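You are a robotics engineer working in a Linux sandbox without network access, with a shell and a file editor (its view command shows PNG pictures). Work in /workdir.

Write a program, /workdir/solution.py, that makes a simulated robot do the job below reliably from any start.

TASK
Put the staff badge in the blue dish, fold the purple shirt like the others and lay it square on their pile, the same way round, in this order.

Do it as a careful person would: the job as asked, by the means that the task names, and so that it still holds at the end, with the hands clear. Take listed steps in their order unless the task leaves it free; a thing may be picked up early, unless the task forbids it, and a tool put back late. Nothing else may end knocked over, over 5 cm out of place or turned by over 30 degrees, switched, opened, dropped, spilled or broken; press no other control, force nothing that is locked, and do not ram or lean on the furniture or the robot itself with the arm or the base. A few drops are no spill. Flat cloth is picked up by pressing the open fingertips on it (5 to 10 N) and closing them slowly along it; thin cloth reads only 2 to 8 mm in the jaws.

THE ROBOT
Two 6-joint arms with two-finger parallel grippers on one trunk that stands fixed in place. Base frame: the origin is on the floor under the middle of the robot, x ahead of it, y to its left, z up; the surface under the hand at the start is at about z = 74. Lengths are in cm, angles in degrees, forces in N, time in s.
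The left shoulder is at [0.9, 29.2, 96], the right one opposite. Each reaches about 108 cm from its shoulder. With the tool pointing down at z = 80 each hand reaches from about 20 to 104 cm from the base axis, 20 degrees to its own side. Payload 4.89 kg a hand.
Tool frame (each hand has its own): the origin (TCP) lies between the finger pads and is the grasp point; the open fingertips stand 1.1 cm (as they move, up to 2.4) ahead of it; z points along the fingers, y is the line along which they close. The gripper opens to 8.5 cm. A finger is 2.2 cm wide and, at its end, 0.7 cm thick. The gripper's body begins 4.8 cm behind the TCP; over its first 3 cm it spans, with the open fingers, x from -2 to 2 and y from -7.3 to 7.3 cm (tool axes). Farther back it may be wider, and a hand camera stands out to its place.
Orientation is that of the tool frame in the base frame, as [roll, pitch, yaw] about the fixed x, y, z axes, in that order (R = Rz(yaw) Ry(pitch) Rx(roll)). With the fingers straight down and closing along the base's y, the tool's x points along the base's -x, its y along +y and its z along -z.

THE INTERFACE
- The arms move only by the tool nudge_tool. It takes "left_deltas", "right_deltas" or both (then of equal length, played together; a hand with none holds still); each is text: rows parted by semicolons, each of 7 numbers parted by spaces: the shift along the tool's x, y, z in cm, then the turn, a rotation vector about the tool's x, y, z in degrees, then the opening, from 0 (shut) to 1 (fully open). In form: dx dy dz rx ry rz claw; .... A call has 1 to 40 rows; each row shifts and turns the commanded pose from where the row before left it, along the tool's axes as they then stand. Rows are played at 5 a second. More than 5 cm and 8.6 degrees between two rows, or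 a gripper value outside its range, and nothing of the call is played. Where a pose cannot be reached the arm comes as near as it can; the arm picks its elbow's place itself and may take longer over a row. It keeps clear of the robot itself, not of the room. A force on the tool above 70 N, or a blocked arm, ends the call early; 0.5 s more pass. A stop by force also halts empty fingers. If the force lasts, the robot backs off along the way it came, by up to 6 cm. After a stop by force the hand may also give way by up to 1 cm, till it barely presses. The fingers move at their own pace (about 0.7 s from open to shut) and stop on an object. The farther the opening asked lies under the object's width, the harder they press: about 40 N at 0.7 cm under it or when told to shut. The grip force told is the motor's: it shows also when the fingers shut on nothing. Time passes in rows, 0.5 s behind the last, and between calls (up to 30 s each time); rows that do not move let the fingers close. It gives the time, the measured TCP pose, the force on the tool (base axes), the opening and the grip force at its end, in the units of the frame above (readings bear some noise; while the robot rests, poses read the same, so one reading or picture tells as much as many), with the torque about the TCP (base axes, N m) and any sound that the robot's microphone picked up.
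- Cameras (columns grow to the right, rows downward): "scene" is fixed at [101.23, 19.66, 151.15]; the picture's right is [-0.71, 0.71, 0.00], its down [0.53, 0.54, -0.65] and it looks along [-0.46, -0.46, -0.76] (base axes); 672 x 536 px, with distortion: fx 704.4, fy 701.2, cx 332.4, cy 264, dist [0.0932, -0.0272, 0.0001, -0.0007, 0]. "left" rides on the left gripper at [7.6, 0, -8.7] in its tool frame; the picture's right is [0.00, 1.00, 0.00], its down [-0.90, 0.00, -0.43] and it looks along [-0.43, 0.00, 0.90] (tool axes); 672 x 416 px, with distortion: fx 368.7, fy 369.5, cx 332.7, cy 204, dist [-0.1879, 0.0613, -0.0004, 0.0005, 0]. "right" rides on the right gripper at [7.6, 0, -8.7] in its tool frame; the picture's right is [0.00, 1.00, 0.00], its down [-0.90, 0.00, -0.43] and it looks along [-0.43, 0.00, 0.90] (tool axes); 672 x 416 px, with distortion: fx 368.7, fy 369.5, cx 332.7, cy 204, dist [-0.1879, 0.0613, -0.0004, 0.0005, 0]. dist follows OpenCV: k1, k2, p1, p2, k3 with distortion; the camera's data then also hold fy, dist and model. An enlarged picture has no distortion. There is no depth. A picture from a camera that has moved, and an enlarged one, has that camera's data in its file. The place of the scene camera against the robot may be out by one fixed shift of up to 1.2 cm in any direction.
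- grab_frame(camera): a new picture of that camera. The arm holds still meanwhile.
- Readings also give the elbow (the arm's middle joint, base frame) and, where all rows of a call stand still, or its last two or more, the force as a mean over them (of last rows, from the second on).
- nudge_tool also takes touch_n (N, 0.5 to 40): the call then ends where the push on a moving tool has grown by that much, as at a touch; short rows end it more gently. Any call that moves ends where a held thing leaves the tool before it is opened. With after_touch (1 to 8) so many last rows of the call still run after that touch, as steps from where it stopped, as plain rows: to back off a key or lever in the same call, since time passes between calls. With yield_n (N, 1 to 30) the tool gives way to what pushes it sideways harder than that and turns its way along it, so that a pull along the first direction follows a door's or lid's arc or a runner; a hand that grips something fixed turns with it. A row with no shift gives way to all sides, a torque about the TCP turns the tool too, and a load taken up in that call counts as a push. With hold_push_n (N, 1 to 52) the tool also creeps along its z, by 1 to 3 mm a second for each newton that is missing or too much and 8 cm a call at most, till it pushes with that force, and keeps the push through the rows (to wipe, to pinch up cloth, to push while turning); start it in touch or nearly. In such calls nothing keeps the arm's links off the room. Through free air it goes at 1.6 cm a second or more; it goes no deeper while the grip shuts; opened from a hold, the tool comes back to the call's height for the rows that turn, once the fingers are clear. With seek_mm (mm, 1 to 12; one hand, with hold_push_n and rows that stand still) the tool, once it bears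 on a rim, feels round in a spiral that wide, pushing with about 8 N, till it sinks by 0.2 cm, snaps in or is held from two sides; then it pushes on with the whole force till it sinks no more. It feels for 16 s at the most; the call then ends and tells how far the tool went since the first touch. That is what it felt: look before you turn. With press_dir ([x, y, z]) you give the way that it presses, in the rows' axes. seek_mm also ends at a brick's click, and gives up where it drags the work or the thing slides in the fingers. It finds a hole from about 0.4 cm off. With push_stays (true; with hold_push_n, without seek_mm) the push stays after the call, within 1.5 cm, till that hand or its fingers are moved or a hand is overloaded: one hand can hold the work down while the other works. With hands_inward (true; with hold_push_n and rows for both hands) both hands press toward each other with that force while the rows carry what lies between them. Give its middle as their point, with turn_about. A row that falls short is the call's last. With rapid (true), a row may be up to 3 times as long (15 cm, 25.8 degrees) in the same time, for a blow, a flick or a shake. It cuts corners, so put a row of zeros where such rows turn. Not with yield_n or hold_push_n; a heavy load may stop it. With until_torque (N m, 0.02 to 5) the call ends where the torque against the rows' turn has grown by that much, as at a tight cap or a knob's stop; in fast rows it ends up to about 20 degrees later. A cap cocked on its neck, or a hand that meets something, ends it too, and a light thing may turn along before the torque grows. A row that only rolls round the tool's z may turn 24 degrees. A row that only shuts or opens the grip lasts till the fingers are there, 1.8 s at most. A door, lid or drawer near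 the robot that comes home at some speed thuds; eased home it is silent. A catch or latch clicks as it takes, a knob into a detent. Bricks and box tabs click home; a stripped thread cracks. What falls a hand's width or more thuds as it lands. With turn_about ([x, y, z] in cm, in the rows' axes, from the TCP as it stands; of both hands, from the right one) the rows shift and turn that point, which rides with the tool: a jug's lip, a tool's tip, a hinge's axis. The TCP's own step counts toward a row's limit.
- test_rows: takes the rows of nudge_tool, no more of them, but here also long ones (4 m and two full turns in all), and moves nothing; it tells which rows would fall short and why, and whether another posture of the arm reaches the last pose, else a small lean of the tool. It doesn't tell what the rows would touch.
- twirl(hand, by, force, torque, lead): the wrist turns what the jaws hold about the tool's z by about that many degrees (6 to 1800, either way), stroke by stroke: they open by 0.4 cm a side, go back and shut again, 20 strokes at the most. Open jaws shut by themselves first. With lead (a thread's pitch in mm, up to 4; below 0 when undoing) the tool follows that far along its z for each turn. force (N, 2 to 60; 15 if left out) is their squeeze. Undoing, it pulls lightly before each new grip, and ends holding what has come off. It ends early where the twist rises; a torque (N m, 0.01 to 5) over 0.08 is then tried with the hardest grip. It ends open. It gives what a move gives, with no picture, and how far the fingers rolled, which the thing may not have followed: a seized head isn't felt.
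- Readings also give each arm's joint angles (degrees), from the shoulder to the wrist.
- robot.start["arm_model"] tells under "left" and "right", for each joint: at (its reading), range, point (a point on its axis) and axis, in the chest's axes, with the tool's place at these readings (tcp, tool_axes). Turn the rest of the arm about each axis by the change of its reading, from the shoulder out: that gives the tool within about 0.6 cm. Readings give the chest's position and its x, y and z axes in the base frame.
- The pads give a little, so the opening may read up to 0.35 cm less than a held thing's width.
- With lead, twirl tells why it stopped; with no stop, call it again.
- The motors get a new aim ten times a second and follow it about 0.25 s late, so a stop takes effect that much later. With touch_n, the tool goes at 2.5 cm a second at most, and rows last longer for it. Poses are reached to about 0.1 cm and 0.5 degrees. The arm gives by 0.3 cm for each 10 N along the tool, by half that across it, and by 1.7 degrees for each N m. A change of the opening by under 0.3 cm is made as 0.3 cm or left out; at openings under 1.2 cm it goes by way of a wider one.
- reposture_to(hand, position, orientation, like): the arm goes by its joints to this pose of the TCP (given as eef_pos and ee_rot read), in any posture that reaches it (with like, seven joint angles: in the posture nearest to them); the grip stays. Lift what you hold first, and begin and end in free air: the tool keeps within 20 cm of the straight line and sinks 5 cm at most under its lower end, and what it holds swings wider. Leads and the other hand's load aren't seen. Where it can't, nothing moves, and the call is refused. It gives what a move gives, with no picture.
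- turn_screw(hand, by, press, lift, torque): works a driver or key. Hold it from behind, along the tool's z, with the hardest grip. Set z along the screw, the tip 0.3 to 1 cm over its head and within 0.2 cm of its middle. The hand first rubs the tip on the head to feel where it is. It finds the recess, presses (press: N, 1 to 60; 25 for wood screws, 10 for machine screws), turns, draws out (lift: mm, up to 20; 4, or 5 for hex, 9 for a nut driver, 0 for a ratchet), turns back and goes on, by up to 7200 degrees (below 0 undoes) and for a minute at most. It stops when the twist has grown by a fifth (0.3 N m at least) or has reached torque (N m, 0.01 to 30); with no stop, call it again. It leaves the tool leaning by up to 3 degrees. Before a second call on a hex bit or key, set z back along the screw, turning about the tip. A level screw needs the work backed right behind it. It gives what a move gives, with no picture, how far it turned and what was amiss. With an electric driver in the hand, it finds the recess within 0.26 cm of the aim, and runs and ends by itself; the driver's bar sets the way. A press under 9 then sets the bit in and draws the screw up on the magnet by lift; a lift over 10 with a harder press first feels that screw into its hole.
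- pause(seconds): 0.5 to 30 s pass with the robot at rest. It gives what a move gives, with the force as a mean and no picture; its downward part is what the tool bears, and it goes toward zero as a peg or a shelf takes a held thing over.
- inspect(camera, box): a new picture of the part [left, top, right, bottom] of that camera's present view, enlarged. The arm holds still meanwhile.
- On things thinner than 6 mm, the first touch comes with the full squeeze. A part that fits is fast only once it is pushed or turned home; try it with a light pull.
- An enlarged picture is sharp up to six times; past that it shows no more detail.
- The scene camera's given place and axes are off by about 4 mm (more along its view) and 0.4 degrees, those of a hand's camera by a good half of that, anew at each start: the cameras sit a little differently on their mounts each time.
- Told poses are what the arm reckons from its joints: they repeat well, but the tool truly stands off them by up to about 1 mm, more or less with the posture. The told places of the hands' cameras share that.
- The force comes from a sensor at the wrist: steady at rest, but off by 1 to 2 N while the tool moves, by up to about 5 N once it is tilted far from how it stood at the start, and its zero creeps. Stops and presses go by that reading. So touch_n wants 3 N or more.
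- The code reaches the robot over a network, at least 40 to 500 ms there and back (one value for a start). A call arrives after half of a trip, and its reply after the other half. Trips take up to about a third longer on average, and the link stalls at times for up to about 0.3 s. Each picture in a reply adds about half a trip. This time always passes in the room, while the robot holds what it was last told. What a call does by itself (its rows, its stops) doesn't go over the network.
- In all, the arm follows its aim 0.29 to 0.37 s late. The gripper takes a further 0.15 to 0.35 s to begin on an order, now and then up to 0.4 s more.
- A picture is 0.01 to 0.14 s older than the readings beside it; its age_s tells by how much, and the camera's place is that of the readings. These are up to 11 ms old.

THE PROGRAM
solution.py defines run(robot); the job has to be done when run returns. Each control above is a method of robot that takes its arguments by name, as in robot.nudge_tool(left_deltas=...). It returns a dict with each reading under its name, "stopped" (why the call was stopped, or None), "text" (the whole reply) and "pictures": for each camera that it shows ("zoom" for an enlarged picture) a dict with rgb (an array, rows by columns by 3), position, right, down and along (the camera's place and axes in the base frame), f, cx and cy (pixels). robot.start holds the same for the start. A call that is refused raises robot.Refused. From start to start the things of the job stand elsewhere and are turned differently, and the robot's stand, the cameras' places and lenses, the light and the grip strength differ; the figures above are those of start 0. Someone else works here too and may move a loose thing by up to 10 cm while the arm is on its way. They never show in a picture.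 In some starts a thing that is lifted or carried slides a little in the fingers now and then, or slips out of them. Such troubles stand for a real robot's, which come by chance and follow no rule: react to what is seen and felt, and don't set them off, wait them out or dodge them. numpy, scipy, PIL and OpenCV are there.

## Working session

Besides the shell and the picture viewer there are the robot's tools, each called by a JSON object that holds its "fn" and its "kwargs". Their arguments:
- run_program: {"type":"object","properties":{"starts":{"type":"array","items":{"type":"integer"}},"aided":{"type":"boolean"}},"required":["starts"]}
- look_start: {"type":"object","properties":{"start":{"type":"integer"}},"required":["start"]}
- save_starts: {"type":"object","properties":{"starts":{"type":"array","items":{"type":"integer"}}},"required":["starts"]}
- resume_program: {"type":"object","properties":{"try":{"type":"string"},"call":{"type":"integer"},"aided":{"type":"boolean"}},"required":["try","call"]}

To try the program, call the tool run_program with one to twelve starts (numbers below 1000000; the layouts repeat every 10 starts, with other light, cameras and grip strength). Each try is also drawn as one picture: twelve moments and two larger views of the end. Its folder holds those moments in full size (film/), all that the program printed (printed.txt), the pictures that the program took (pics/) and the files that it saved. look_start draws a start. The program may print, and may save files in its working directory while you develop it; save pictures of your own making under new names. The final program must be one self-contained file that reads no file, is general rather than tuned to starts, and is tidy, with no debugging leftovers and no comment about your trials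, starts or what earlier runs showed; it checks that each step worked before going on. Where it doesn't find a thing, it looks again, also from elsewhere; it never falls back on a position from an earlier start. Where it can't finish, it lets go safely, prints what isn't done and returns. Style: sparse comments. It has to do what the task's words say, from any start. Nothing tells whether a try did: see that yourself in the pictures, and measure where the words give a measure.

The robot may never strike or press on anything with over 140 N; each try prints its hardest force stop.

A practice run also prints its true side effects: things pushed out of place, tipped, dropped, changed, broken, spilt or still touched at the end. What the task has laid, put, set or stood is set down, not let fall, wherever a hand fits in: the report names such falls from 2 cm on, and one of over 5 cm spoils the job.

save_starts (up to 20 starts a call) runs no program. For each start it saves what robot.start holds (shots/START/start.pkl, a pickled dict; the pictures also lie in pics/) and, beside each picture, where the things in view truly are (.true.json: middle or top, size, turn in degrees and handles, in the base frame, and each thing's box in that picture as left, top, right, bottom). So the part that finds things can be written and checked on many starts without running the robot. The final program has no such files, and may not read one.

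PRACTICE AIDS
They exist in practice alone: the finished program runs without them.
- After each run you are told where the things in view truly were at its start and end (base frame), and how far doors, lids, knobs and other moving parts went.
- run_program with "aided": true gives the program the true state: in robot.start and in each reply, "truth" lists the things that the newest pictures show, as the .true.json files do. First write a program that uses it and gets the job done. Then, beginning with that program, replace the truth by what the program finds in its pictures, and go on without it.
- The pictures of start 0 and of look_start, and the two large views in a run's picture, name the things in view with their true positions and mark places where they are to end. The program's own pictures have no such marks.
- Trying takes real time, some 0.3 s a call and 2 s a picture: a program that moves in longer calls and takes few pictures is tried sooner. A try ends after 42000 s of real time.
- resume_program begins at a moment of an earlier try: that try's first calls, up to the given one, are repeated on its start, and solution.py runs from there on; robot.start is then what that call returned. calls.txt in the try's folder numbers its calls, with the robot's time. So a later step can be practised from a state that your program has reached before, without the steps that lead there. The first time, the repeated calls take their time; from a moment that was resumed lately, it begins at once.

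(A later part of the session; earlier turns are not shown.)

```bash
cd /workdir; cat dev/job.py
```

```text
INSET = 3.0
SHIRT = 68.5
COLLAR_OUT = 6.8
SIDE_GRASP = False
LOW = False


def need(condition, otherwise):
    if not condition:
        raise Trouble(otherwise)


def first(candidates, score):
    """The first candidate that scores above zero, or else the best."""
    best, top = None, -math.inf
    for candidate in candidates:
        value = score(candidate)
        if value > 0:
            return candidate
        if value > top:
            best, top = candidate, value
    return best


def together(*paths):
    """Joins lists of legs so that they are played side by side."""
    return [{k: v for leg in legs for k, v in leg.items()} for legs in itertools.zip_longest(*paths, fillvalue={})]


def within(inner, outer, slack):
    """Whether one rectangle lies inside another."""
    for axis, size in ((outer.yaw, outer.long), (outer.yaw + 90, outer.short)):
        a = math.radians(inner.yaw - axis)
        half = (inner.long * abs(math.cos(a)) + inner.short * abs(math.sin(a))) / 2
        if abs((inner.mid - outer.mid) @ along(axis)[:2]) + half > size / 2 + slack:
            return False
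    return True


class Job(Rig):
    def note(self, *what):
        pass

    def clear(self, hand, *poses):
        return min(margin(hand, pose, self.wall) for pose in poses)

    def lookout(self, hand, shift=0.0):
        y = SIDE[hand] * 21 + shift
        return (*aim(vec(52, y, 136), vec(88, y, 74)), JAW)

    def overhead(self, hand, x, y, height=50):
        """A view down on a spot of the table, from as near above it as the arm allows."""
        views = (aim(vec(x - back, y, self.table + height), vec(x + 5, y, self.table)) for back in range(14, 42, 2))
        return (*first(views, lambda pose: self.clear(hand, pose) - 1), JAW)

    def survey(self):
        """Finds the pile, the table's limits and its height."""
        for shift in (0, 14, min(0, self.pos["right"][1] + 21) / 2):
            self.go({h: self.lookout(h, shift) for h in HANDS})
            pics = [self.look(h) for h in HANDS]
            piles, heaps = zip(*(find_garments(p, 74) for p in pics))
            pile = piles[0] or piles[1]
            heap = heaps[0] if heaps[1] is None else heaps[1]
            if pile and heap is not None:
                break
        else:
            raise Trouble("the pile or the loose shirt is not in sight")
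        self.pile_top = match_height(pics, pile.mid, 11, np.arange(68, 90, 0.25))[0]
        v, top = find_table(pics[0], self.pile_top - 3, heap)
        free = v.depth(top) * (np.hypot(v.x - 6, v.y - 42) < 86) * (v.y < pile.mid[1]) * (v.y > heap[1])
        spot = vec(*v.best(free), self.pile_top + 0.5)
        self.go({"left": tips(spot + 8 * UP, down())}, {"left": tips(spot, down())})
        need(self.go({"left": tips(spot - 12 * UP, down())}, step=0.4, touch_n=4), "the table was not felt")
        self.table = self.tip("left")[2] + 0.03 * self.force("left")[2]
        self.edge, end = table_limits(*find_table(pics[1], self.table, heap))
        self.wall = end - 0.3
        self.feel_edge(spot[1])
        self.go({"left": (self.pos["left"] + vec(-2, 0, 20),)}, {"left": self.overhead("left", *pile.mid, 54)})
        pic = self.look("left")
        self.pile_top = match_height([pics[0], pic], pile.mid, 11, self.pile_top + np.arange(-2, 2, 0.1))[0] + 0.1
        v = TopView(pic, self.pile_top, around(pile.mid, 26))
        self.pile = v.squared(v.blobs(v.cloth, 300)[0])
        self.width_wanted, self.length_wanted = self.pile.short + 1.3, self.pile.long + 0.9
        self.beside_pile = self.pile.mid[1] - self.pile.short / 2 - 0.7
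        self.heap = heap
        self.note("survey", self.table, self.edge, self.wall, self.pile_top, self.pile, heap)
        return pics

    def feel_edge(self, y):
        front = vec(self.edge - 4, y, self.table)
        self.go({"left": (self.pos["left"] + 8 * UP,)}, *({"left": tips(front + z * UP, down())} for z in (8, -2)))
        need(self.go({"left": (self.pos["left"] + 6 * AHEAD,)}, step=0.3, touch_n=3.5), "the table's edge was not felt")
        self.note("edge", self.edge)
        self.edge = self.tip("left")[0] + 1.1
        self.go({"left": (self.pos["left"] - 1.5 * AHEAD,)})

    def bench(self):
        return (self.edge + 0.5, self.edge + 55), (self.wall, self.beside_pile)

    def near(self, point, half=17):
        (x0, x1), ys = around(point, half)
        return (max(x0, self.edge - 0.5), x1), ys

    def find_small_things(self, pics):
        """The badge and the dish; looks afresh, and from elsewhere, while one is missing."""
        badge = dish = None
        for shift in (None, 0, -8, 10):
            if shift is not None:
                self.go({"right": (self.pos["right"] + UP * max(0, self.table + 22 - self.pos["right"][2]),)},
                        {"right": self.lookout("right", max(shift, self.wall + 46))})
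                pics = [self.look(c) for c in ("scene", "left", "right")]
            for pic in reversed(pics):
                badge = badge or find_badge(pic, self.table + 0.8, self.bench(), plain=bool(shift))
                dish = dish or find_dish(pic, self.table, self.bench())
            if badge and dish:
                return badge, dish
        raise Trouble("the badge or the dish is not in sight")

    def over_dish(self, dish, lean):
        """The badge goes across the dish, the fingers leaning toward the wall to keep the wrist off it."""
        heading = (dish.yaw + 90) % 180 - 180
        at = vec(*dish.mid, self.table + 1.3)
        if lean > 0:
            options = [facing(heading, lean + more, 180) for more in (0, 4, 8, 12)]
        else:
            options = [facing(heading, more - lean) for more in (0, 4, 8)]
        return first((tips(at, r, 3.4) for r in options), lambda pose: self.clear("right", pose))

    def badge_grip(self, badge, dish):
        """A leaning grip that suits both the badge and the dish."""
        def pose(lean, heading):
            return tips(vec(*badge.mid, self.table + 0.95), facing(heading, abs(lean), 180 * (lean > 0)), 3.4)

        options = [(sign * lean, badge.yaw + half) for sign in (1, -1) for lean in (30, 36, 20) for half in (0, 180)]
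        lean, heading = first(options, lambda o: min(
            self.clear("right", pose(*o), gaze(pose(*o)[1], vec(*badge.mid, self.table), 27)),
            1 + self.clear("right", self.over_dish(dish, o[0])) - 10 * abs(
                abs(self.over_dish(dish, o[0])[1][2, 2]) - math.cos(math.radians(o[0])))))
        return pose(lean, heading), lean

    def close_look(self, finder, z, thing, pose, rise=0.2):
        """Looks at a thing from near, and follows it if it has been moved."""
        for _ in range(3):
            view = gaze(pose(thing)[1], vec(*thing.mid, self.table), 27, rise)
            if self.go({"right": view}):
                return None, None
            pic = self.look("right")
            seen = finder(pic, z, self.near(thing.mid))
            if seen is None or np.linalg.norm(seen.mid - thing.mid) < 3:
                return seen, pic
            thing = seen
        return None, None

    def take_badge(self, badge, dish):
        self.go({"right": (*gaze(self.badge_grip(badge, dish)[0][1], vec(*badge.mid, self.table), 27), 6.5)})
        badge, _ = self.close_look(lambda *a: find_badge(*a) or find_badge(*a, plain=True), self.table + 0.9, badge,
                                   lambda b: self.badge_grip(b, dish)[0])
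        if badge is None:
            return None
        (p, r, _), lean = self.badge_grip(badge, dish)
        self.note("badge", badge, lean)
        self.go({"right": (p + 8 * UP, r, 5.8 if within(badge, dish, 3) else 6.5)}, {"right": (p + 2.5 * UP,)})
        if self.go({"right": (p,)}, step=0.5, touch_n=7) and self.pos["right"][2] > p[2] + 1.2:
            return None
        self.go({"right": (None, None, 0.8)})
        return lean if 1.2 < self.width("right") < 4.2 else None

    def put_badge(self, dish, lean):
        """Gives the dish once the badge has been let go in it."""
        def held():
            return self.pos["right"] + self.rot["right"][:, 2] * reach(3.4)

        r = self.over_dish(dish, lean)[1]
        lane = vec(min(held()[0], self.edge + 10), (held()[1] + dish.mid[1]) / 2, self.table + 10)
        if self.go({"right": (self.pos["right"] + 5 * UP,), "step": 2.5}, {"right": tips(lane, r, 3.4)[:2]}):
            return None
        seen, pic = self.close_look(find_dish, self.table, dish, lambda d: self.over_dish(d, lean), 0.29)
        if seen is None and self.width("right") > 1.2:
            seen = next(filter(None, (find_dish(self.look(c), self.table, self.bench()) for c in ("left", "scene"))), None)
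            seen = dish if seen is None or np.linalg.norm(seen.mid - dish.mid) < 2.5 else seen
        if self.width("right") < 1.2:
            return None
        p, r, _ = self.over_dish(seen, lean)
        if pic:
            way, top = along(seen.yaw + 90), held() + 0.65 * UP
            p = p - way * np.clip((find_band(pic, top) - top) @ way, -1.5, 1.5)
        self.note("dish", seen, p)
        if self.go({"right": (p + 7 * UP, r)}, {"right": (p + 2.4 * UP,)}):
            return None
        self.go({"right": (p - UP,)}, step=0.4, touch_n=4)
        self.go({"right": (None, None, self.width("right") + 1.2)})
        self.go({"right": (self.pos["right"] + 4 * UP,), "step": 2}, {"right": (*gaze(r, vec(*seen.mid, self.table), 27), JAW)})
        return seen

    def stow_badge(self, pics):
        for _ in range(6):
            badge, self.dish = self.find_small_things(pics)
            lean = self.take_badge(badge, self.dish)
            dish = self.put_badge(self.dish, lean) if lean else None
            pics = []
            if dish:
                pic = self.look("right")
                self.dish = find_dish(pic, self.table, self.near(dish.mid)) or dish
                badge = find_badge(pic, self.table + 1.3, self.near(dish.mid), plain=True)
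                self.note("placed", badge, self.dish)
                if badge and within(badge, self.dish, -0.2):
                    return
            else:
                self.go({"right": (None, None, 6.5)})
        raise Trouble("the badge is not in the dish")

    def holding(self, *hands):
        return all(0.06 < self.width(h) < 2.2 for h in hands)

    def carry(self, *legs, **options):
        """Moves with the cloth in both hands, and makes sure that it stays there."""
        stopped = self.go(*legs, **options)
        need(not stopped and self.holding(*HANDS), "the shirt slipped or snagged")

    def pinch(self, grips, opening=4.5, lift=0.0):
        """Presses open fingertips on cloth and shuts them; grips maps a hand to a spot and an orientation."""
        low = {h: tips(vec(*spot, self.table + 0.3 + lift), r, opening) for h, (spot, r) in grips.items()}
        self.go({h: (p + 12 * UP, r, w) for h, (p, r, w) in low.items()}, {h: (p + 3 * UP,) for h, (p, _, _) in low.items()})
        self.go(low, step=0.5, touch_n=11)
        self.go({h: (self.pos[h] + 0.15 * UP, None, 0.0) for h in grips})
        return self.holding(*grips)

    def pick_shirt(self):
        self.go({"right": (self.pos["right"] + vec(0, 6, 6),)},
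                {"right": self.overhead("right", self.heap[0] - 3, max(self.heap[1] + 8, self.wall + 26))})
        v = TopView(self.look("right"), self.table + 1.5, self.bench())
        blob = v.blobs(v.opened(v.cloth, 0.5), 150)[0]
        spots = find_lobe(v, blob)
        spot = spots[0] + 1.3 * unit(spots[0] - v.points(blob).mean(0))
        self.note("lobes", spots, spot)
        self.go({"left": self.watch("left", 30)})
        return self.pinch({"right": (spot, down())})

    def hang_axis(self, holder):
        return vec(66, SIDE[holder] * 10 + 3)

    def watch(self, hand, bearing):
        r = facing(-SIDE[hand] * bearing, 60)
        eye = vec(*self.hang_axis(OTHER[hand]), self.table + 43) - 38 * along(-SIDE[hand] * bearing)
        return eye - r @ CAM_AT, r, JAW

    def hang(self, hand):
        """Lifts the shirt clear and gives the ends that hang lowest."""
        other, axis = OTHER[hand], self.hang_axis(hand)
        stopped = self.go({hand: (self.pos[hand] + vec(-5, 0, 35), facing(-SIDE[hand] * 20, 30)), other: self.watch(other, 80)},
                          {hand: tips(vec(*axis, self.table + 96), facing(-SIDE[hand] * 20, 90)), other: self.watch(other, 104)},
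                          {"rows": 3})
        if stopped or not self.holding(hand):
            return []
        pics = [self.look(other)]
        for bearing in (82, 60):
            self.go({other: self.watch(other, bearing)})
            pics.append(self.look(other))
        ends = hanging_ends(pics, axis)
        self.note("tips", ends)
        return ends

    def catch(self, hand, end):
        """Takes a hanging end in the air, one finger going between it and the rest."""
        r, across = facing(end.heading, 60), along(end.heading + 90)
        p = end.point + 3.6 * UP + 0.7 * along(end.heading)
        self.go({hand: (p - 11 * r[:, 2] - 8 * along(end.heading), r, JAW)}, {hand: (p - 11 * r[:, 2] - 2 * along(end.heading),)})
        v = SideView(self.look(hand), end.point, end.heading)
        i = min(v.ends(), key=lambda k: np.linalg.norm(v.point(k) - end.point), default=None)
        if i is not None and np.linalg.norm(v.point(i) - end.point) < 4:
            sides = np.clip(v.s[v.lobe(i, 3.0)], v.s[i] - 3.2, v.s[i] + 3.2)
            out = np.sign((end.point[:2] - self.hang_axis(OTHER[hand])) @ across[:2])
            p = p + across * out * max(sides.mean() * out, (sides * out).min() + JAW / 2 - 0.9)
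            self.note("catch", v.point(i), sides, p)
        self.go({hand: (p - 7 * r[:, 2],)}, {hand: (p,)}, step=3)
        self.go({hand: (p + 0.4 * r[:, 2], None, 0.0)}, {"rows": 4})
        return self.holding(hand)

    def pair(self, x, z, half, rots, **leg):
        """A leg for both hands, their fingertips side by side; z counts from the table."""
        return {**{h: tips(vec(x, self.lane + SIDE[h] * half, self.table + z), rots[h]) for h in HANDS}, **leg}

    def leaning(self, lean, spots, roll=0.0):
        """Both hands leaned ahead, each turned aside as far as the given places need."""
        def score(hand, r):
            return self.clear(hand, *(tips(vec(x, self.lane + SIDE[hand] * half, self.table + z), r) for x, z, half in spots))

        return {h: first((facing(heading, lean, -SIDE[h] * roll) for heading in (0, -10, -20, 10, -30, -40, 20)),
                         lambda r: score(h, r)) for h in HANDS}

    def take_cuffs(self):
        need(self.pick_shirt(), "the shirt could not be picked up")
        ends = self.hang("right")
        lobes = [e for e in ends[1:] if e.point[2] < ends[0].point[2] + 15]
        need(lobes, "no cuff hangs free")
        need(self.catch("left", max(lobes, key=lambda e: np.linalg.norm((e.point - ends[0].point)[:2]))), "no cuff was caught")

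    def choose_lane(self, shift=0.0):
        a = math.radians(self.dish.yaw)
        dish = self.dish.mid[1] + (self.dish.long * abs(math.sin(a)) + self.dish.short * abs(math.cos(a))) / 2
        self.lane = self.beside_pile - np.clip((self.beside_pile - dish) / 2 + 1.5, 26.5, 29) + shift

    def lay_hem(self):
        """From the cuffs: lays the hem over the front edge and drops the rest behind it."""
        e, length = self.edge, 44.8
        self.choose_lane(2.5)
        rots = self.leaning(55, [(e - 8, 41, 36), (e + 18, 30, 36), (e + 12, 60, 37)])
        self.carry(self.pair(e + 12, 60, 30, rots))
        self.go(self.pair(e + 12, 60, 38, rots), step=0.4, touch_n=3.5)
        half = (self.tip("left")[1] - self.tip("right")[1]) / 2 - 0.8
        self.note("span", 2 * half)
        self.carry(self.pair(e - 4, 58, half, rots), self.pair(e - 8, 56, half, rots, step=2), self.pair(e - 8, length, half, rots, step=3))
        self.note("hem down")
        low = self.leaning(45, [(e + 31, 7, 19), (e + 32.5, 22, half - 1)])
        self.carry(self.pair(e + 5, length, half, rots), self.pair(e + 19, 36.5, half, rots),
                   self.pair(e + 32.5, 25, half - 1, low), self.pair(e + 31, 7, 19, low), step=3.5)
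        self.go({h: (self.pos[h] + 0.5 * UP, None, 5.0) for h in HANDS}, {h: (self.pos[h] + 2 * UP,) for h in HANDS} | {"rows": 3},
                {h: (self.pos[h] + vec(-6, 0, 16),) for h in HANDS})
        self.choose_lane()

    def front_pictures(self, hands):
        targets = {h: vec(self.edge, self.lane + SIDE[h] * 15, self.table) for h in hands}
        self.go({h: (*aim(t + vec(-24, SIDE[h] * 5, 26), t, -SIDE[h] * LEFT), JAW) for h, t in targets.items()})
        return {h: self.look(h) for h in hands}

    def lip(self, pic):
        return SideView(pic, vec(self.edge - 1.5, self.lane), 0, (self.table - 25, self.table))

    def overhang(self, pic, y):
        """How much cloth hangs over the front edge at y; below zero where it ends short of the edge."""
        v = self.lip(pic)
        hang = self.table + 0.6 - np.median(v.low[abs(self.lane + v.s - y) < 1.2])
        if hang < 1.0:
            top = TopView(pic, self.table, ((self.edge - 2, self.edge + 12), (y - 1, y + 1)))
            hang = self.edge - top.x[top.cloth].min(initial=self.edge + 12)
        return hang

    def hem_corners(self, hands):
        """For each hand the y of a spot inside its hem corner, and the overhang there."""
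        corners = {}
        for h, pic in self.front_pictures(hands).items():
            v = self.lip(pic)
            end = (SIDE[h] * v.s[v.low < self.table - 0.6]).max(initial=0)
            y = self.lane + SIDE[h] * ((end if end > 17 else 22) - INSET)
            corners[h] = y, self.overhang(pic, y)
        return corners

    def shift_hem(self, corners):
        """Pulls hem corners along the table until a finger's length hangs over the edge."""
        self.go({h: (self.pos[h] + vec(8, 0, 4),) for h in corners})
        self.pinch({h: (vec(self.edge + 3 - min(hang, 0), y), down()) for h, (y, hang) in corners.items()}, 4.0)
        self.go({h: (self.pos[h] + UP,) for h in corners},
                {h: (self.pos[h] + vec(hang - 4.2, 0, 1),) for h, (_, hang) in corners.items()}, step=2)
        self.let_go(corners)

    def let_go(self, hands, opening=3.0, back=8.0):
        self.go({h: (self.pos[h] - 0.3 * self.rot[h][:, 2], None, opening) for h in hands},
                {**{h: (self.pos[h] - 1.2 * self.rot[h][:, 2],) for h in hands}, "rows": 3},
                {h: (self.pos[h] - back * self.rot[h][:, 2],) for h in hands})

    def hook(self, hand, y, hang, roll):
        """Legs that hook one finger under cloth that hangs over the edge and lift it as the jaws shut."""
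        def poses(r):
            normal = r[:, 1] * np.sign(r[2, 1])
            deep = np.clip(hang + 1.3, 4.2, JAW * normal[2] - 0.6)
            face = -0.6 - 1.1 * abs(r[0, 0])
            lower = [(-6, 3, JAW), (-5, -deep, JAW), (face + 1.9, -deep, JAW), (face + 1.7, -3.9, JAW),
                     (face, -3.0, JAW), (face, -1.2, JAW / 2), (face, 0.4, 0)]
            return [tips(vec(self.edge + x, y, self.table + z) + normal * w / 2, r, w) for x, z, w in lower]

        options = (facing(heading, lean, roll) for lean in (70, 65, 60, 55) for heading in (0, -10, -20, -30, -40, -50))
        path = first(map(poses, options), lambda p: self.clear(hand, *p))
        paces = ({}, {}, {"step": 3}, {"step": 1.5}, {"rows": 2}, {"rows": 3}, {"rows": 3})
        return [{hand: pose, **pace} for pose, pace in zip(path, paces)] + [{"rows": 3}]

    def take_hem(self):
        """Gives how far inside the hem the hands hold it."""
        for tries_left in range(4, -1, -1):
            corners = self.hem_corners(HANDS)
            self.note("hem", corners)
            hangs = [hang for _, hang in corners.values()]
            need(min(hangs) > -10 and max(hangs) < 16, "the hem does not lie at the table's edge")
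            if min(hangs) < 1.6 or max(hangs) > (6.5 if tries_left > 2 else 7.2):
                self.shift_hem(corners)
                continue
            stopped = self.go(*together(*(self.hook(h, *c, -SIDE[h] * 90) for h, c in corners.items())))
            self.note("edge grasp")
            if not stopped and self.holding(*HANDS):
                return np.mean(hangs) - 0.6
            self.let_go(HANDS, 6.0, 12)
        raise Trouble("the hem could not be taken")

    def lay_face_down(self, depth):
        """From the hem: lays the shirt chest down, the shoulders over the front edge, and folds the hem up to them."""
        e = self.edge
        self.half = half = (self.tip("left")[1] - self.tip("right")[1]) / 2
        length = SHIRT - depth - COLLAR_OUT
        self.fold = fold = e - COLLAR_OUT + self.length_wanted
        panel = e + length - fold - 4.4
        rots = self.leaning(60, [(e - 6, length, half), (e + 4, 68, half), (fold + 4.5, panel + 4, half), (e + 24, 46, half)], 90)
        low = self.leaning(55, [(fold - panel, 2, half), (fold - 8, 14, half)], 90)
        self.carry({h: (self.pos[h] + vec(1, 0, 8),) for h in HANDS}, self.pair(e + 10, 30, half, rots), self.pair(e + 4, 68, half, rots))
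        self.note("hem hang")
        self.carry(self.pair(e - 6, 66, half, rots, step=2.5), self.pair(e - 6, length - 1, half, rots, step=3),
                   self.pair(e + 5, length - 1, half, rots), *(self.pair(e + length - lag(z, 7), z, half, rots) for z in (48, 38)),
                   self.pair(fold + 4.5, panel + 4, half, rots),
                   *(self.pair(fold - panel + lag(z), z, half, low if z < 16 else rots) for z in (panel - 2, 14, 7, 1.8)), step=3.5)
        self.note("hem laid")
        self.let_go(HANDS)

    def reaching(self, hand, point, yaw, tilt, side, opening=0.0, toward=None):
        """The pose down(yaw, tilt, side) at a point, leaned and turned back as far as the arm's reach and wrist need."""
        def score(pose):
            return self.clear(hand, pose) - 0.8 - 99 * (yaw > 90 and posture(hand, *pose[:2])[0][5] * SIDE[hand] < -60)

        if toward is None:
            toward = math.degrees(math.atan2(point[1] - SIDE[hand] * 42, point[0] - 6))
        return first((tips(point, turn(along(toward - 90), lean) @ down(yaw - less, tilt, side), opening)
                      for lean in range(0, 75, 3) for less in range(0, 50 if yaw > 90 else 1, 3)), score)

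    def left_outline(self):
        """Looks down on the doubled shirt; gives the y of its left edge at the far and at the near end."""
        self.go({"right": self.overhead("right", self.fold - 14, self.lane + 10, 42)})
        v = TopView(self.look("right"), self.table + 1, ((self.edge - 1, self.fold + 10), (self.lane - 9, self.beside_pile - 1.2)))
        blobs = v.blobs(v.opened(v.cloth, 0.5), 100)
        need(blobs, "the doubled shirt is not in sight")
        fold = np.median(np.where(blobs[0], v.x, 0).max(0)[abs(v.y[0] - self.lane) < 9]) - 0.2
        need(abs(fold - self.fold) < 4, "the cross fold is out of place")
        self.fold = fold
        rim = np.where(blobs[0], v.y, self.lane).max(1)
        return [np.median(rim[abs(v.x[:, 0] - x) < 1.5]) for x in (fold - 2.6, self.edge + 0.5)]

    def edge_pinch(self, hand, x, rim, depth, yaw, tilt, side=-90):
        """The pose for a pinch across the left edge, the outer fingertip pressing on the table."""
        opening = (depth + 1.0) / math.cos(math.radians(tilt))
        spot = vec(x, min(rim + 1.0, self.beside_pile - 2.4) - (depth + 1.0) / 2, self.table)
        r = self.reaching(hand, spot + UP, yaw, tilt, side, opening, 0)[1]
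        return tips(spot + UP * (1.1 * abs(r[2, 0]) + opening / 2 * abs(r[2, 1]) - 0.2), r, opening)

    def press_and_shut(self, poses):
        self.go(poses, step=0.5, touch_n=12)
        self.note("pressed")
        self.go({h: (self.pos[h] + 0.15 * UP, None, 0.0) for h in poses})

    def fold_left_side(self):
        """The left hand takes the shoulder, the right hand the far corner, and both carry the side over."""
        crease = self.lane + self.width_wanted / 2
        pic = self.front_pictures(["left"])["left"]
        spots = [(self.lane + u, self.overhang(pic, self.lane + u)) for u in np.arange(18.5, 22.1, 0.5)]
        shoulder = min(spots, key=lambda s: abs(s[1] - 4.5) + 0.4 * abs(s[0] - self.lane - 20.5))
        self.note("overhangs", [self.overhang(pic, self.lane + u) for u in (0, 4, 7, 10, 14, 17, 20, 23, 26)], shoulder)
        self.shoulder_out = self.overhang(pic, crease - 1)
        self.go({"left": (self.pos["left"] + vec(0, 16, 0),)})
        rim = self.left_outline()[0]
        p, r, opening = pose = self.edge_pinch("right", self.fold - 2.4, rim, 3.0, 0, 6)
        self.note("rim", rim - self.lane, self.fold - self.edge)
        self.go(*together([{"right": (p + 12 * UP, r, opening)}, {"right": (p + 3 * UP,)}], self.hook("left", *shoulder, 90)))
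        self.press_and_shut({"right": pose})
        self.note("corner")
        need(self.holding(*HANDS), "the side could not be taken")

        def arc(hand, inside, angle):
            x, y, _ = self.tip(hand)
            radius, a = y - inside - crease, math.radians(angle)
            return vec(x, crease + radius * math.cos(a), self.table + radius * math.sin(a) + 0.8 + angle / 120)

        self.carry(*({"right": self.reaching("right", arc("right", 1.2, angle), -angle / 12, 0.28 * angle, 75, toward=0),
                      "left": tips(arc("left", 0, angle), self.rot["left"] @ turn(UP, angle))}
                     for angle in (45, 90, 135, 180)), step=2.5)
        self.note("folded")
        self.let_go(HANDS, 2.5)
        self.go({"right": (self.pos["right"] + 12 * UP,), "left": (self.pos["left"] + vec(-2, 18, 10),)})

    def take_crease(self):
        """Pinches both ends of the crease."""
        far, near = self.left_outline()
        self.note("outline", far - self.lane, near - self.lane, self.fold - self.edge)
        near = np.clip(near, far - 1.5, far + 1.0)
        poses = {"right": self.edge_pinch("right", self.fold - 2.4, far, 4.2, 168, 14)}
        if SIDE_GRASP:
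            r = facing(-74, 65, 90)
            at = vec(self.edge - 1.8, near - 3.4, self.table - 1.1)
            p, s, w = poses["right"]
            self.go({"left": tips(at + vec(-9, 12, 10), r, JAW), "right": (p + vec(-3, -4, 14), s, w)},
                    {"left": tips(at + vec(-4, 7.5, 0), r, JAW), "right": (p + 4 * UP,)}, {"left": tips(at + vec(-1, 4, 0), r, JAW)},
                    {"left": tips(at, r, JAW), "step": 2.5}, {"left": tips(at + 2.1 * UP, r), "rows": 4}, {"rows": 2})
        else:
            poses["left"] = self.edge_pinch("left", self.edge + max(0.8, 5.8 - self.shoulder_out), near, *((4.2, 6, 19, -62) if LOW else (4.6, 166, 19, -66)))
            self.go({h: (p + vec(-3, SIDE[h] * 4, 14), r, w) for h, (p, r, w) in poses.items()},
                    {h: (p + 4 * UP,) for h, (p, _, _) in poses.items()})
        self.press_and_shut(poses)
        self.note("crease")
        need(self.holding(*HANDS), "the crease could not be taken")

    def drape_on_pile(self):
        """Swings the shirt round by its crease and drapes it on the pile, which makes the second side fold."""
        pile, depth, width = self.pile, 3.4, self.width_wanted
        span = np.linalg.norm((self.tip("left") - self.tip("right"))[:2]) - 0.5
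        start = (self.tip("left") + self.tip("right")) / 2
        ahead, left = along(pile.yaw), along(pile.yaw + 90)
        end = vec(*pile.mid, self.pile_top) + (span / 2 + 2.5 - pile.long / 2) * ahead + (width / 2 - depth) * left

        def both(mid, heading, tilts=None):
            spread = 14 + 18 * abs(math.cos(math.radians(heading)))
            yaws = (max(heading - 180, -150) if SIDE_GRASP or LOW else max(heading - 20, pile.yaw), max(heading - 20, pile.yaw))
            return {h: self.reaching(h, mid + SIDE[h] * span / 2 * along(heading), yaw, tilt, -SIDE[h] * 90)
                    for h, yaw, tilt in zip(HANDS, yaws, tilts or (spread, spread))}

        high = self.pile_top + 51
        body = width - 1.6
        side = self.half + INSET + width / 2 - 2.4
        landing = 2 * body - side - 4
        over = end - (landing - 2) * left
        self.carry({h: (self.pos[h] + vec(0, -3, 6),) for h in HANDS}, both(start + vec(-1, -8, 18), 180, (30, 20)),
                   both(start + vec(-3, -11, 36), 170), step=3)
        self.note("lifted")
        swing = vec(self.edge + 8, self.lane + 10, high)
        self.carry(*(both(swing + (vec(*over[:2], high) - swing) * (1 - h / 180) ** 2, h) for h in (140, 105, 70, 35)),
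                   both(vec(*over[:2], high), pile.yaw), {"rows": 4}, step=3.5)
        self.note("swung")
        path = [(landing, side + 1), (body + 3, body + 3), (body - 2, body - 2.5)]
        legs = [both(end - u * left + z * UP, pile.yaw) for u, z in path]
        for u, z in ((16, 15.5), (9, 8.5), (4, 4.5), (0, 2.3)):
            legs.append(both(end - u * left + z * UP, pile.yaw, (32, 10 + z)))
            if SIDE_GRASP:
                legs[-1]["left"] = self.reaching("left", end - u * left + z * UP + span / 2 * ahead, -146, 62 - z, -56)
        self.carry(*legs, step=2.5)
        self.note("draped")
        p, back = dict(self.pos), -self.rot["left"][:, 2]
        self.go({"left": (p["left"] + 0.3 * UP, None, 3.5), "right": (p["right"], None, 4.0)}, {"rows": 2},
                {"left": (p["left"] + 1.5 * back + vec(0, 0.7, 0),), "right": (p["right"] + vec(0, 1, 1),), "rows": 3},
                {"left": (p["left"] + 4 * back + vec(0, 2.5, -0.5),), "right": (p["right"] + vec(-1, 1.5, 4),), "rows": 3},
                {"left": (p["left"] + 6 * back + vec(-3, 3, 9),), "right": (p["right"] + vec(-7, -3, 14),)})
```

```bash
cd /workdir; cat dev/vis.py; cat dev/hook.py dev/x1.py
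```

```text
def project(pic, points):
    d = np.asarray(points, float) - pic["position"]
    depth = d @ pic["along"]
    x, y = (d @ pic[k] / np.maximum(depth, 1e-3) for k in ("right", "down"))
    r2 = x * x + y * y
    k1, k2, p1, p2, k3 = pic.get("dist", (0,) * 5)
    gain = 1 + r2 * (k1 + r2 * (k2 + r2 * k3))
    u = pic["f"] * (x * gain + 2 * p1 * x * y + p2 * (r2 + 2 * x * x)) + pic["cx"]
    v = pic.get("fy", pic["f"]) * (y * gain + p1 * (r2 + 2 * y * y) + 2 * p2 * x * y) + pic["cy"]
    return np.where(((depth > 0.5) & (r2 < 1.9))[..., None], np.stack([u, v], -1), -1e3)


def rays(pic, pixels):
    lens = np.array([[pic["f"], 0, pic["cx"]], [0, pic.get("fy", pic["f"]), pic["cy"]], [0, 0, 1]])
    flat = cv2.undistortPoints(np.asarray(pixels, float).reshape(-1, 1, 2), lens, vec(*pic.get("dist", (0,) * 5)))[:, 0]
    d = flat[:, :1] * pic["right"] + flat[:, 1:] * pic["down"] + pic["along"]
    return d / np.linalg.norm(d, axis=1, keepdims=True)


def colours(pic):
    """Per pixel: log red/green, log blue/green, log brightness, and 1 where the fingers don't hide the view."""
    if "colours" not in pic:
        c = np.log(cv2.GaussianBlur(np.asarray(pic["rgb"], np.float32), (0, 0), 0.7) + 6)
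        a, b, light = c[..., 0] - c[..., 1], c[..., 2] - c[..., 1], c.mean(-1)
        dull = (abs(a) < 0.2) & (abs(b) < 0.2) & (a - b < 0.3)
        dull[:225] = False
        parts, _ = ndimage.label(ndimage.binary_opening(dull, iterations=2))
        low = parts[-4]
        fingers = ndimage.binary_dilation(np.isin(parts, low[low > 0]), iterations=3) & pic.get("on_hand", False)
        pic["colours"] = np.dstack([a, b, light, ~fingers]).astype(np.float32)
    return pic["colours"]


def purple(c):
    return (c[..., 0] > 0.12) & (c[..., 1] > 0.22)


def disc(radius):
    n = int(round(radius))
    return cv2.getStructuringElement(cv2.MORPH_ELLIPSE, (2 * n + 1, 2 * n + 1))


class TopView:
    """A picture laid flat on a level plane; rows run along x and columns along y."""

    def __init__(self, pic, z, box, scale=4):
        self.pic, self.z, self.scale = pic, z, scale
        self.x, self.y = np.meshgrid(*(np.arange(lo, hi, 1 / scale) for lo, hi in box), indexing="ij")
        uv = project(pic, np.dstack([self.x, self.y, np.full_like(self.x, z)])).astype(np.float32)
        c = cv2.remap(colours(pic), uv[..., 0], uv[..., 1], cv2.INTER_LINEAR)
        self.a, self.b, self.light = c[..., 0], c[..., 1], c[..., 2]
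        self.seen = c[..., 3] > 0.9
        self.cloth = purple(c) & self.seen

    def opened(self, mask, cm):
        return cv2.morphologyEx(mask.astype(np.uint8), cv2.MORPH_OPEN, disc(cm * self.scale)) > 0

    def closed(self, mask, cm):
        return cv2.morphologyEx(mask.astype(np.uint8), cv2.MORPH_CLOSE, disc(cm * self.scale)) > 0

    def depth(self, mask):
        return ndimage.distance_transform_edt(mask) / self.scale

    def area(self, mask):
        return mask.sum() / self.scale ** 2

    def points(self, mask):
        return np.column_stack([self.x[mask], self.y[mask]])

    def best(self, score):
        i = np.unravel_index(np.argmax(score), score.shape)
        return vec(self.x[i], self.y[i])

    def blobs(self, mask, least, most=1e9):
        """Filled regions within an area range, the largest first."""
        parts, _ = ndimage.label(ndimage.binary_fill_holes(mask))
        sizes = np.bincount(parts.ravel())[1:] / self.scale ** 2
        return [parts == i + 1 for i in np.argsort(-sizes) if least <= sizes[i] <= most]

    def whole(self, mask):
        rim = ndimage.binary_dilation(mask, iterations=2)
        return self.seen[rim].mean() > 0.995 and not (rim[[0, -1]].any() or rim[:, [0, -1]].any())

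    def box(self, mask):
        """The tightest rectangle round a region; its yaw is that of the longer side."""
        mid, (p, q), angle = cv2.minAreaRect(self.points(mask).astype(np.float32))
        yaw = (angle + (0 if p >= q else 90) + 90) % 180 - 90
        long, short = max(p, q), min(p, q)
        return Box(vec(*mid), long, short, yaw, self.area(mask) / max(long * short, 1e-6))

    def squared(self, mask):
        """A folded shirt's rectangle, turned as its two sides run."""
        b, points = self.box(mask), self.points(mask)
        mid, yaw = b.mid, b.yaw
        for _ in range(2):
            axes = np.array([along(yaw)[:2], along(yaw + 90)[:2]])
            s, t = axes @ (points - mid).T
            marks = np.linspace(-0.4, 0.33, 12) * b.long
            sides = np.array([np.percentile(t[abs(s - m) < 0.6], (0, 100)) for m in marks])
            slope, offset = np.polyfit(marks, sides.mean(1), 1)
            mid, yaw = mid + vec((s.min() + s.max()) / 2, offset) @ axes, yaw + math.degrees(slope)
        return Box(mid, np.ptp(s), np.median(np.diff(sides)), yaw, b.fill)


Box = namedtuple("Box", "mid long short yaw fill")
ROOM = ((35, 125), (-100, 80))


def around(point, half):
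    return (point[0] - half, point[0] + half), (point[1] - half, point[1] + half)


def find_dish(pic, table, box):
    v = TopView(pic, table + 1.8, box, 4 if box[1][1] - box[1][0] > 40 else 10)
    blue = v.closed((v.a < 0.02) & (v.b > 0.3) & (v.b > 0.55 + 0.15 * v.a) & v.seen, 0.6)
    for blob in v.blobs(v.opened(ndimage.binary_fill_holes(blue), 1.0), 60, 190):
        b = v.box(blob)
        if b.fill > 0.8 and b.long < 2 * b.short and v.whole(blob):
            return b


def find_badge(pic, z, box, plain=False):
    """The white block with a green band, its middle at height z."""
    v = TopView(pic, z, box, 5 if box[1][1] - box[1][0] > 40 else 12)
    green = (v.a < -0.12) & (v.b < 0.12) & v.seen
    warmth = v.a - v.b
    wood = (warmth > 0.3) & (v.a > 0.05) & v.seen
    if not wood.any():
        return None
    white = (abs(v.a) < 0.2) & (v.b < 0.27) & (warmth < np.median(warmth[wood]) - 0.26) & v.seen
    white &= v.light > np.median(v.light[wood]) + 0.1
    found = []
    for blob in v.blobs(v.opened(ndimage.binary_fill_holes(v.closed(green | white, 0.35)), 0.6), 8, 42):
        b = v.box(blob)
        if b.fill > 0.72 and 4.2 < b.long < 8.5 and b.short < 5.8 and (0.03 < green[blob].mean() < 0.5 or plain):
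            found.append(b)
    return min(found, key=lambda b: abs(b.long / b.short - 1.6) / 4 - b.fill, default=None)


def find_band(pic, point):
    """The middle of the green band on a badge that is held about a point."""
    v = TopView(pic, point[2], around(point, 5), 12)
    bands = v.blobs(v.closed((v.a < -0.2) & (v.b < 0.05), 0.3), 2, 9)
    return vec(*v.box(bands[0]).mid, point[2]) if bands else point


def find_table(pic, z, sample):
    """The table top's mask, by its colour next to a point on it."""
    v = TopView(pic, z, ROOM)
    near = (np.hypot(v.x - sample[0], v.y - sample[1]) < 22) & v.seen & ~v.cloth
    a, b = np.median(v.a[near]), np.median(v.b[near])
    top = v.opened((v.a > 0.4 * a) & (v.b < 0.62 * b) & (v.b > b - 0.35) & v.seen, 0.5)
    return v, max(v.blobs(top, 0), key=lambda m: (m & near).sum()) & top


def table_limits(v, top):
    """Where the table's front edge and its right end are."""
    cols = np.flatnonzero(top.sum(0) > 5 * v.scale)
    first = top[:, cols].argmax(0)
    clear = v.seen[np.maximum(first - 4, 0), cols]
    edge = np.percentile(v.x[first[clear], 0], 35)
    rows = np.flatnonzero((v.x[:, 0] > edge + 3) & (v.x[:, 0] < edge + 25) & top.any(1))
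    return edge, np.percentile(v.y[0, top[rows].argmax(1)], 15)


def find_garments(pic, table):
    """The pile's rectangle and the middle of the loose shirt."""
    v = TopView(pic, table + 3, ROOM, 3)
    pile = heap = None
    for blob in v.blobs(v.opened(v.cloth, 0.7), 150):
        b = v.box(blob)
        if b.fill > 0.87 and v.whole(blob):
            pile = pile or b
        elif heap is None and b.fill < 0.84:
            heap = v.points(blob).mean(0)
    return pile, heap


def match_height(pics, mid, half, heights):
    """The height at which two pictures agree best about a patch."""
    scores = []
    for z in heights:
        views = [TopView(p, z, around(mid, half), 3) for p in pics]
        both = views[0].seen & views[1].seen
        marks = [(v.light - cv2.GaussianBlur(v.light, (0, 0), 8))[both] for v in views]
        scores.append(np.corrcoef(*marks)[0, 1] if both.sum() > 200 else -1)
    return heights[int(np.argmax(scores))], max(scores)


def find_lobe(v, blob):
    """The middle of the nearest part that sticks out of a heap."""
    bulk = v.opened(blob, 0.62 * v.depth(blob).max())
    depth = v.depth(blob)
    lobes = v.blobs(v.opened(blob & ~bulk, 1.0), 14)
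    spots = [v.points(m & (depth > min(2.6, depth[m].max() - 0.4))).mean(0) for m in lobes]
    return sorted(spots, key=lambda p: p[0])


class SideView:
    """A picture laid on an upright plane through a spot; low is the lower outline of the cloth in it."""

    def __init__(self, pic, spot, heading=None, heights=(60, 175)):
        self.eye, self.spot = pic["position"], vec(*spot[:2], 0)
        self.across = unit(np.cross(UP, self.spot - self.eye)) if heading is None else along(heading + 90)
        self.s, self.z = np.arange(-32, 32, 0.25), np.arange(*heights, 0.25)
        uv = project(pic, self.spot + self.s[:, None, None] * self.across + self.z[:, None] * UP).astype(np.float32)
        c = cv2.remap(colours(pic), uv[..., 0], uv[..., 1], cv2.INTER_LINEAR)
        self.seen = c[..., 3] > 0.9
        parts, count = ndimage.label(ndimage.binary_opening(purple(c) & self.seen))
        weight = ndimage.sum(np.ones_like(parts) * (self.z - self.z[0]), parts, range(1, count + 2))
        self.cloth = parts == 1 + np.argmax(weight)
        self.low = np.where(self.cloth.any(1), self.z[self.cloth.argmax(1)], np.inf)

    def point(self, i):
        return self.spot + self.s[i] * self.across + self.low[i] * UP

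    def ray(self, i):
        return unit(self.point(i) - self.eye)

    def lobe(self, i, rise):
        """The first and last column of the lobe that ends in column i, up to a height above its end."""
        runs, _ = ndimage.label(self.low <= self.low[i] + rise)
        return np.flatnonzero(runs == runs[i])[[0, -1]]

    def free(self, i):
        """How far up the lobe hangs apart from the rest."""
        return min(self.low[max(i - 22, 0):i + 1].max(), self.low[i:i + 23].max(), self.low[i] + 9) - self.low[i]

    def ends(self):
        """The columns in which the outline points down."""
        found = []
        for i in np.flatnonzero((self.low == ndimage.minimum_filter1d(self.low, 13)) & np.isfinite(self.low)):
            a, b = np.clip(self.lobe(i, 0.3), i - 6, i + 6)
            if self.seen[i, max(self.cloth[i].argmax() - 3, 0)] and all(abs((a + b) // 2 - k) > 7 for k in found):
                found.append((a + b) // 2)
        return found


End = namedtuple("End", "point free heading")


def hanging_ends(pics, axis):
    """The ends of a hanging cloth that several pictures share, the lowest first, each with its clearest view."""
    views = [SideView(p, axis) for p in pics]
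    matches = []
    for columns in itertools.product(*(v.ends() + [None] for v in views)):
        used = [(v, i) for v, i in zip(views, columns) if i is not None]
        if len(used) > 1:
            sides = [(np.eye(3) - np.outer(v.ray(i), v.ray(i)), v.eye) for v, i in used]
            point = np.linalg.solve(sum(m for m, _ in sides), sum(m @ eye for m, eye in sides))
            miss = max(np.linalg.norm(m @ (point - eye)) for m, eye in sides)
            if miss < 0.35 * len(used) + 0.3 and np.linalg.norm(point[:2] - axis) < 20:
                matches.append((miss - 2 * len(used), point, used))
    ends, taken = [], []
    for _, point, used in sorted(matches, key=lambda m: m[0]):
        if not any(u in taken for u in used):
            taken += used
            v, i = max(used, key=lambda u: u[0].free(u[1]))
            ends.append(End(point, v.free(i), math.degrees(math.atan2(*v.ray(i)[1::-1]))))
    return sorted(ends, key=lambda e: e.point[2])


import os, re, time, pickle
T0 = time.time()
np.set_printoptions(precision=1, suppress=True, linewidth=200)
def fmt(v):
    if isinstance(v, (float, np.floating)): return "%.1f" % v
    if isinstance(v, dict): return "{" + ", ".join("%s:%s" % (k, fmt(x)) for k, x in v.items()) + "}"
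    if isinstance(v, (list, tuple, np.ndarray)): return "(" + " ".join(fmt(x) for x in v) + ")"
    return str(v)
NUM = re.findall(r"start(\d+)", os.getcwd())
NUM = int(NUM[-1]) if NUM else -1
KEEP = ("table", "edge", "wall", "pile_top", "pile", "heap", "dish", "lane", "half", "fold", "width_wanted", "length_wanted", "beside_pile", "shoulder_out")
def skeleton(hand, p, r):
    m = vec(1, -SIDE[hand], 1); base = vec(6, -42, 96)
    q = np.radians(posture(hand, p, r)[0])
    out, across = along(math.degrees(q[0])), along(math.degrees(q[0]) + 90)
    z = r[:, 2] * m; w2 = p * m - 24.2 * z
    el = base + 42.5 * (math.sin(q[1]) * out + math.cos(q[1]) * UP)
    w1 = w2 - 10 * unit(np.cross(z, across)) - 13.4 * across
    w1b = w1 + 13.4 * across
    segs = [("upper", base + 13.8 * across, el + 13.8 * across, 5.5), ("elbow", el - 4 * across, el + 16 * across, 6), ("fore", el, w1, 4.2),
            ("w1", w1 - 2 * across, w1b, 4.5), ("w2", w1b + 0.3 * (w1b - w2), w2, 4.5), ("w3", w2 - 3 * z, p * m - 10 * z, 4.5)]
    segs = [(n, a * m, b * m, k) for n, a, b, k in segs]
    return segs + [("jaw", p + r @ (0, -5, -6), p + r @ (0, 5, -6), 2.5), ("fing", p + r @ (0, 0, -6), p + r @ (0, 0, 2), 2), ("cam", p + r @ (4, 0, -10), p + r @ (10, 0, -10), 2.8)]
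def gap(L, R):
    t = np.linspace(0, 1, 9)[:, None]
    A, B = skeleton("left", *L[:2]), skeleton("right", *R[:2])
    return min((np.linalg.norm((a + t * (b - a))[:, None] - (c + t * (d - c))[None], axis=2).min() - k - l, n, m) for n, a, b, k in A for m, c, d, l in B)
class Dev(Job):
    calls = 0
    check = False
    def note(self, *what):
        s = " | ".join("%s %s w%.2f F%s" % (h[0], fmt(self.tip(h)), self.width(h), fmt(self.force(h))) for h in HANDS)
        print("#%d t%.0f r%.0f" % (self.calls, self.last["t"], time.time() - T0), " ".join(fmt(w) for w in what), "||", s, flush=True)
        if what[0] in self.snap:
            self.look("scene"); self.shirt()
    snap = ()
    def shirt(self):
        for t in self.truth:
            if t["name"] == "purple work shirt":
                print("    true own", fmt(t["own_corners"]), "neck", fmt(t["neck"]), "top", t["top_z"], flush=True)
                return t
    def look(self, camera):
        self.calls += 1
        r = self.robot.grab_frame(camera=camera)
        self.truth = r.get("truth", [])
        pic = dict(r["pictures"][camera], on_hand=camera != "scene")
        return {**pic, **{k: vec(*pic[k]) for k in ("position", "right", "down", "along")}}
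    def go(self, *legs, step=4.5, spin=8.0, **options):
        path = self.plan(legs, step, spin)
        self.calls += math.ceil(max(map(len, path.values())) / 40)
        for h, poses in path.items():
            m = [margin(h, p, getattr(self, "wall", -58.5)) for p in poses]
            if min(m) < -0.7:
                i = int(np.argmin(m)); q, sp, rt = posture(h, *poses[i][:2])
                print("    WARN #%d" % self.calls, h, "row %d/%d m %.1f" % (i, len(m), m[i]), fmt(poses[i][0]), fmt(q), "spare %.1f right %.1f" % (sp, rt))
        if self.check:
            n = max(map(len, path.values()))
            g = [gap(*(path[h][i] if h in path else (self.pos[h], self.rot[h]) for h in HANDS)) for i in range(n)]
            i = min(range(n), key=lambda k: g[k][0])
            if g[i][0] < 3: print("    WARN #%d near row %d/%d" % (self.calls, i, n), fmt(g[i]))
        out = Job.go(self, *legs, step=step, spin=spin, **options)
        if out and "as was asked" not in out: print("    STOP #%d" % self.calls, out[:110])
        elif not out:
            for h, poses in path.items():
                if np.linalg.norm(poses[-1][0] - self.pos[h]) > 0.9: print("    SHORT #%d" % self.calls, h, fmt(poses[-1][0]), fmt(self.pos[h]))
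        return out
    def save(self):
        pickle.dump({k: (tuple(getattr(self, k)) if k in ("pile", "dish") else getattr(self, k)) for k in KEEP if hasattr(self, k)}, open("/workdir/tmp/state_%d.pkl" % NUM, "wb"))
    def load(self):
        for k, v in pickle.load(open("/workdir/tmp/state_%d.pkl" % NUM, "rb")).items():
            setattr(self, k, Box(*v) if k in ("pile", "dish") else v)
    def pile_views(self):
        self.go({"right": (vec(58, -25, 105), down(), JAW)})
        self.go({"left": self.overhead("left", *self.pile.mid, 50)})
        self.look("left"); t = self.shirt(); print("    final", t and {k: t[k] for k in t if k in ("centre", "size", "yaw", "top_z")}, "pile", fmt(tuple(self.pile)))
        m = vec(*self.pile.mid, self.pile_top)
        self.go({"left": (*aim(m + vec(-16, 22, 44), m + vec(2, 0, 0)), JAW), "right": (*aim(m + vec(-28, -36, 17), m + vec(0, 0, 0), LEFT), JAW)})
        self.look("right")
        self.go({"right": (vec(58, -25, 105), down(), JAW)})
        self.go({"left": (*aim(m + vec(-40, 6, 14), m + vec(0, 0, 0), -LEFT), JAW)})
        self.look("left")
    def peek(self):
        self.go({"right": self.overhead("right", self.edge + 12, self.lane, 44)})
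        self.look("right")
    def top_views(self):
        e = self.edge
        self.go({h: self.overhead(h, e + 14, self.lane + SIDE[h] * 15, 52) for h in HANDS})
        pics = {h: self.look(h) for h in HANDS}
        self.shirt()
        return pics


def run(robot):
    global COLLAR_OUT, SIDE_GRASP, LOW
    COLLAR_OUT, mode = VARIANT.get(NUM, (6.8, "high"))
    SIDE_GRASP, LOW = mode == "side", mode == "low"
    print("variant", COLLAR_OUT, mode)
    j = Dev(robot)
    j.snap = ("hem hang", "hem laid", "corner", "folded", "crease", "lifted", "swung", "draped")
    try:
        j.stow_badge(j.survey())
        j.choose_lane(); j.save(); print("lane", j.lane)
        j.take_cuffs(); j.lay_hem()
        j.lay_face_down(j.take_hem())
        j.save()
        j.fold_left_side(); j.save(); j.take_crease(); j.drape_on_pile()
        j.pile_views()
    except Trouble as t:
        print("TROUBLE", t); j.look("scene"); j.shirt()
    j.note("end")

VARIANT = {40: (6.3, "high"), 41: (7.3, "high"), 42: (7.0, "high"), 43: (7.3, "high"), 44: (6.3, "high"), 46: (7.3, "high"),
           47: (7.3, "low"), 49: (6.3, "low"), 51: (6.8, "low"),
           45: (8.0, "side"), 48: (8.0, "side"), 53: (8.0, "side")}
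```

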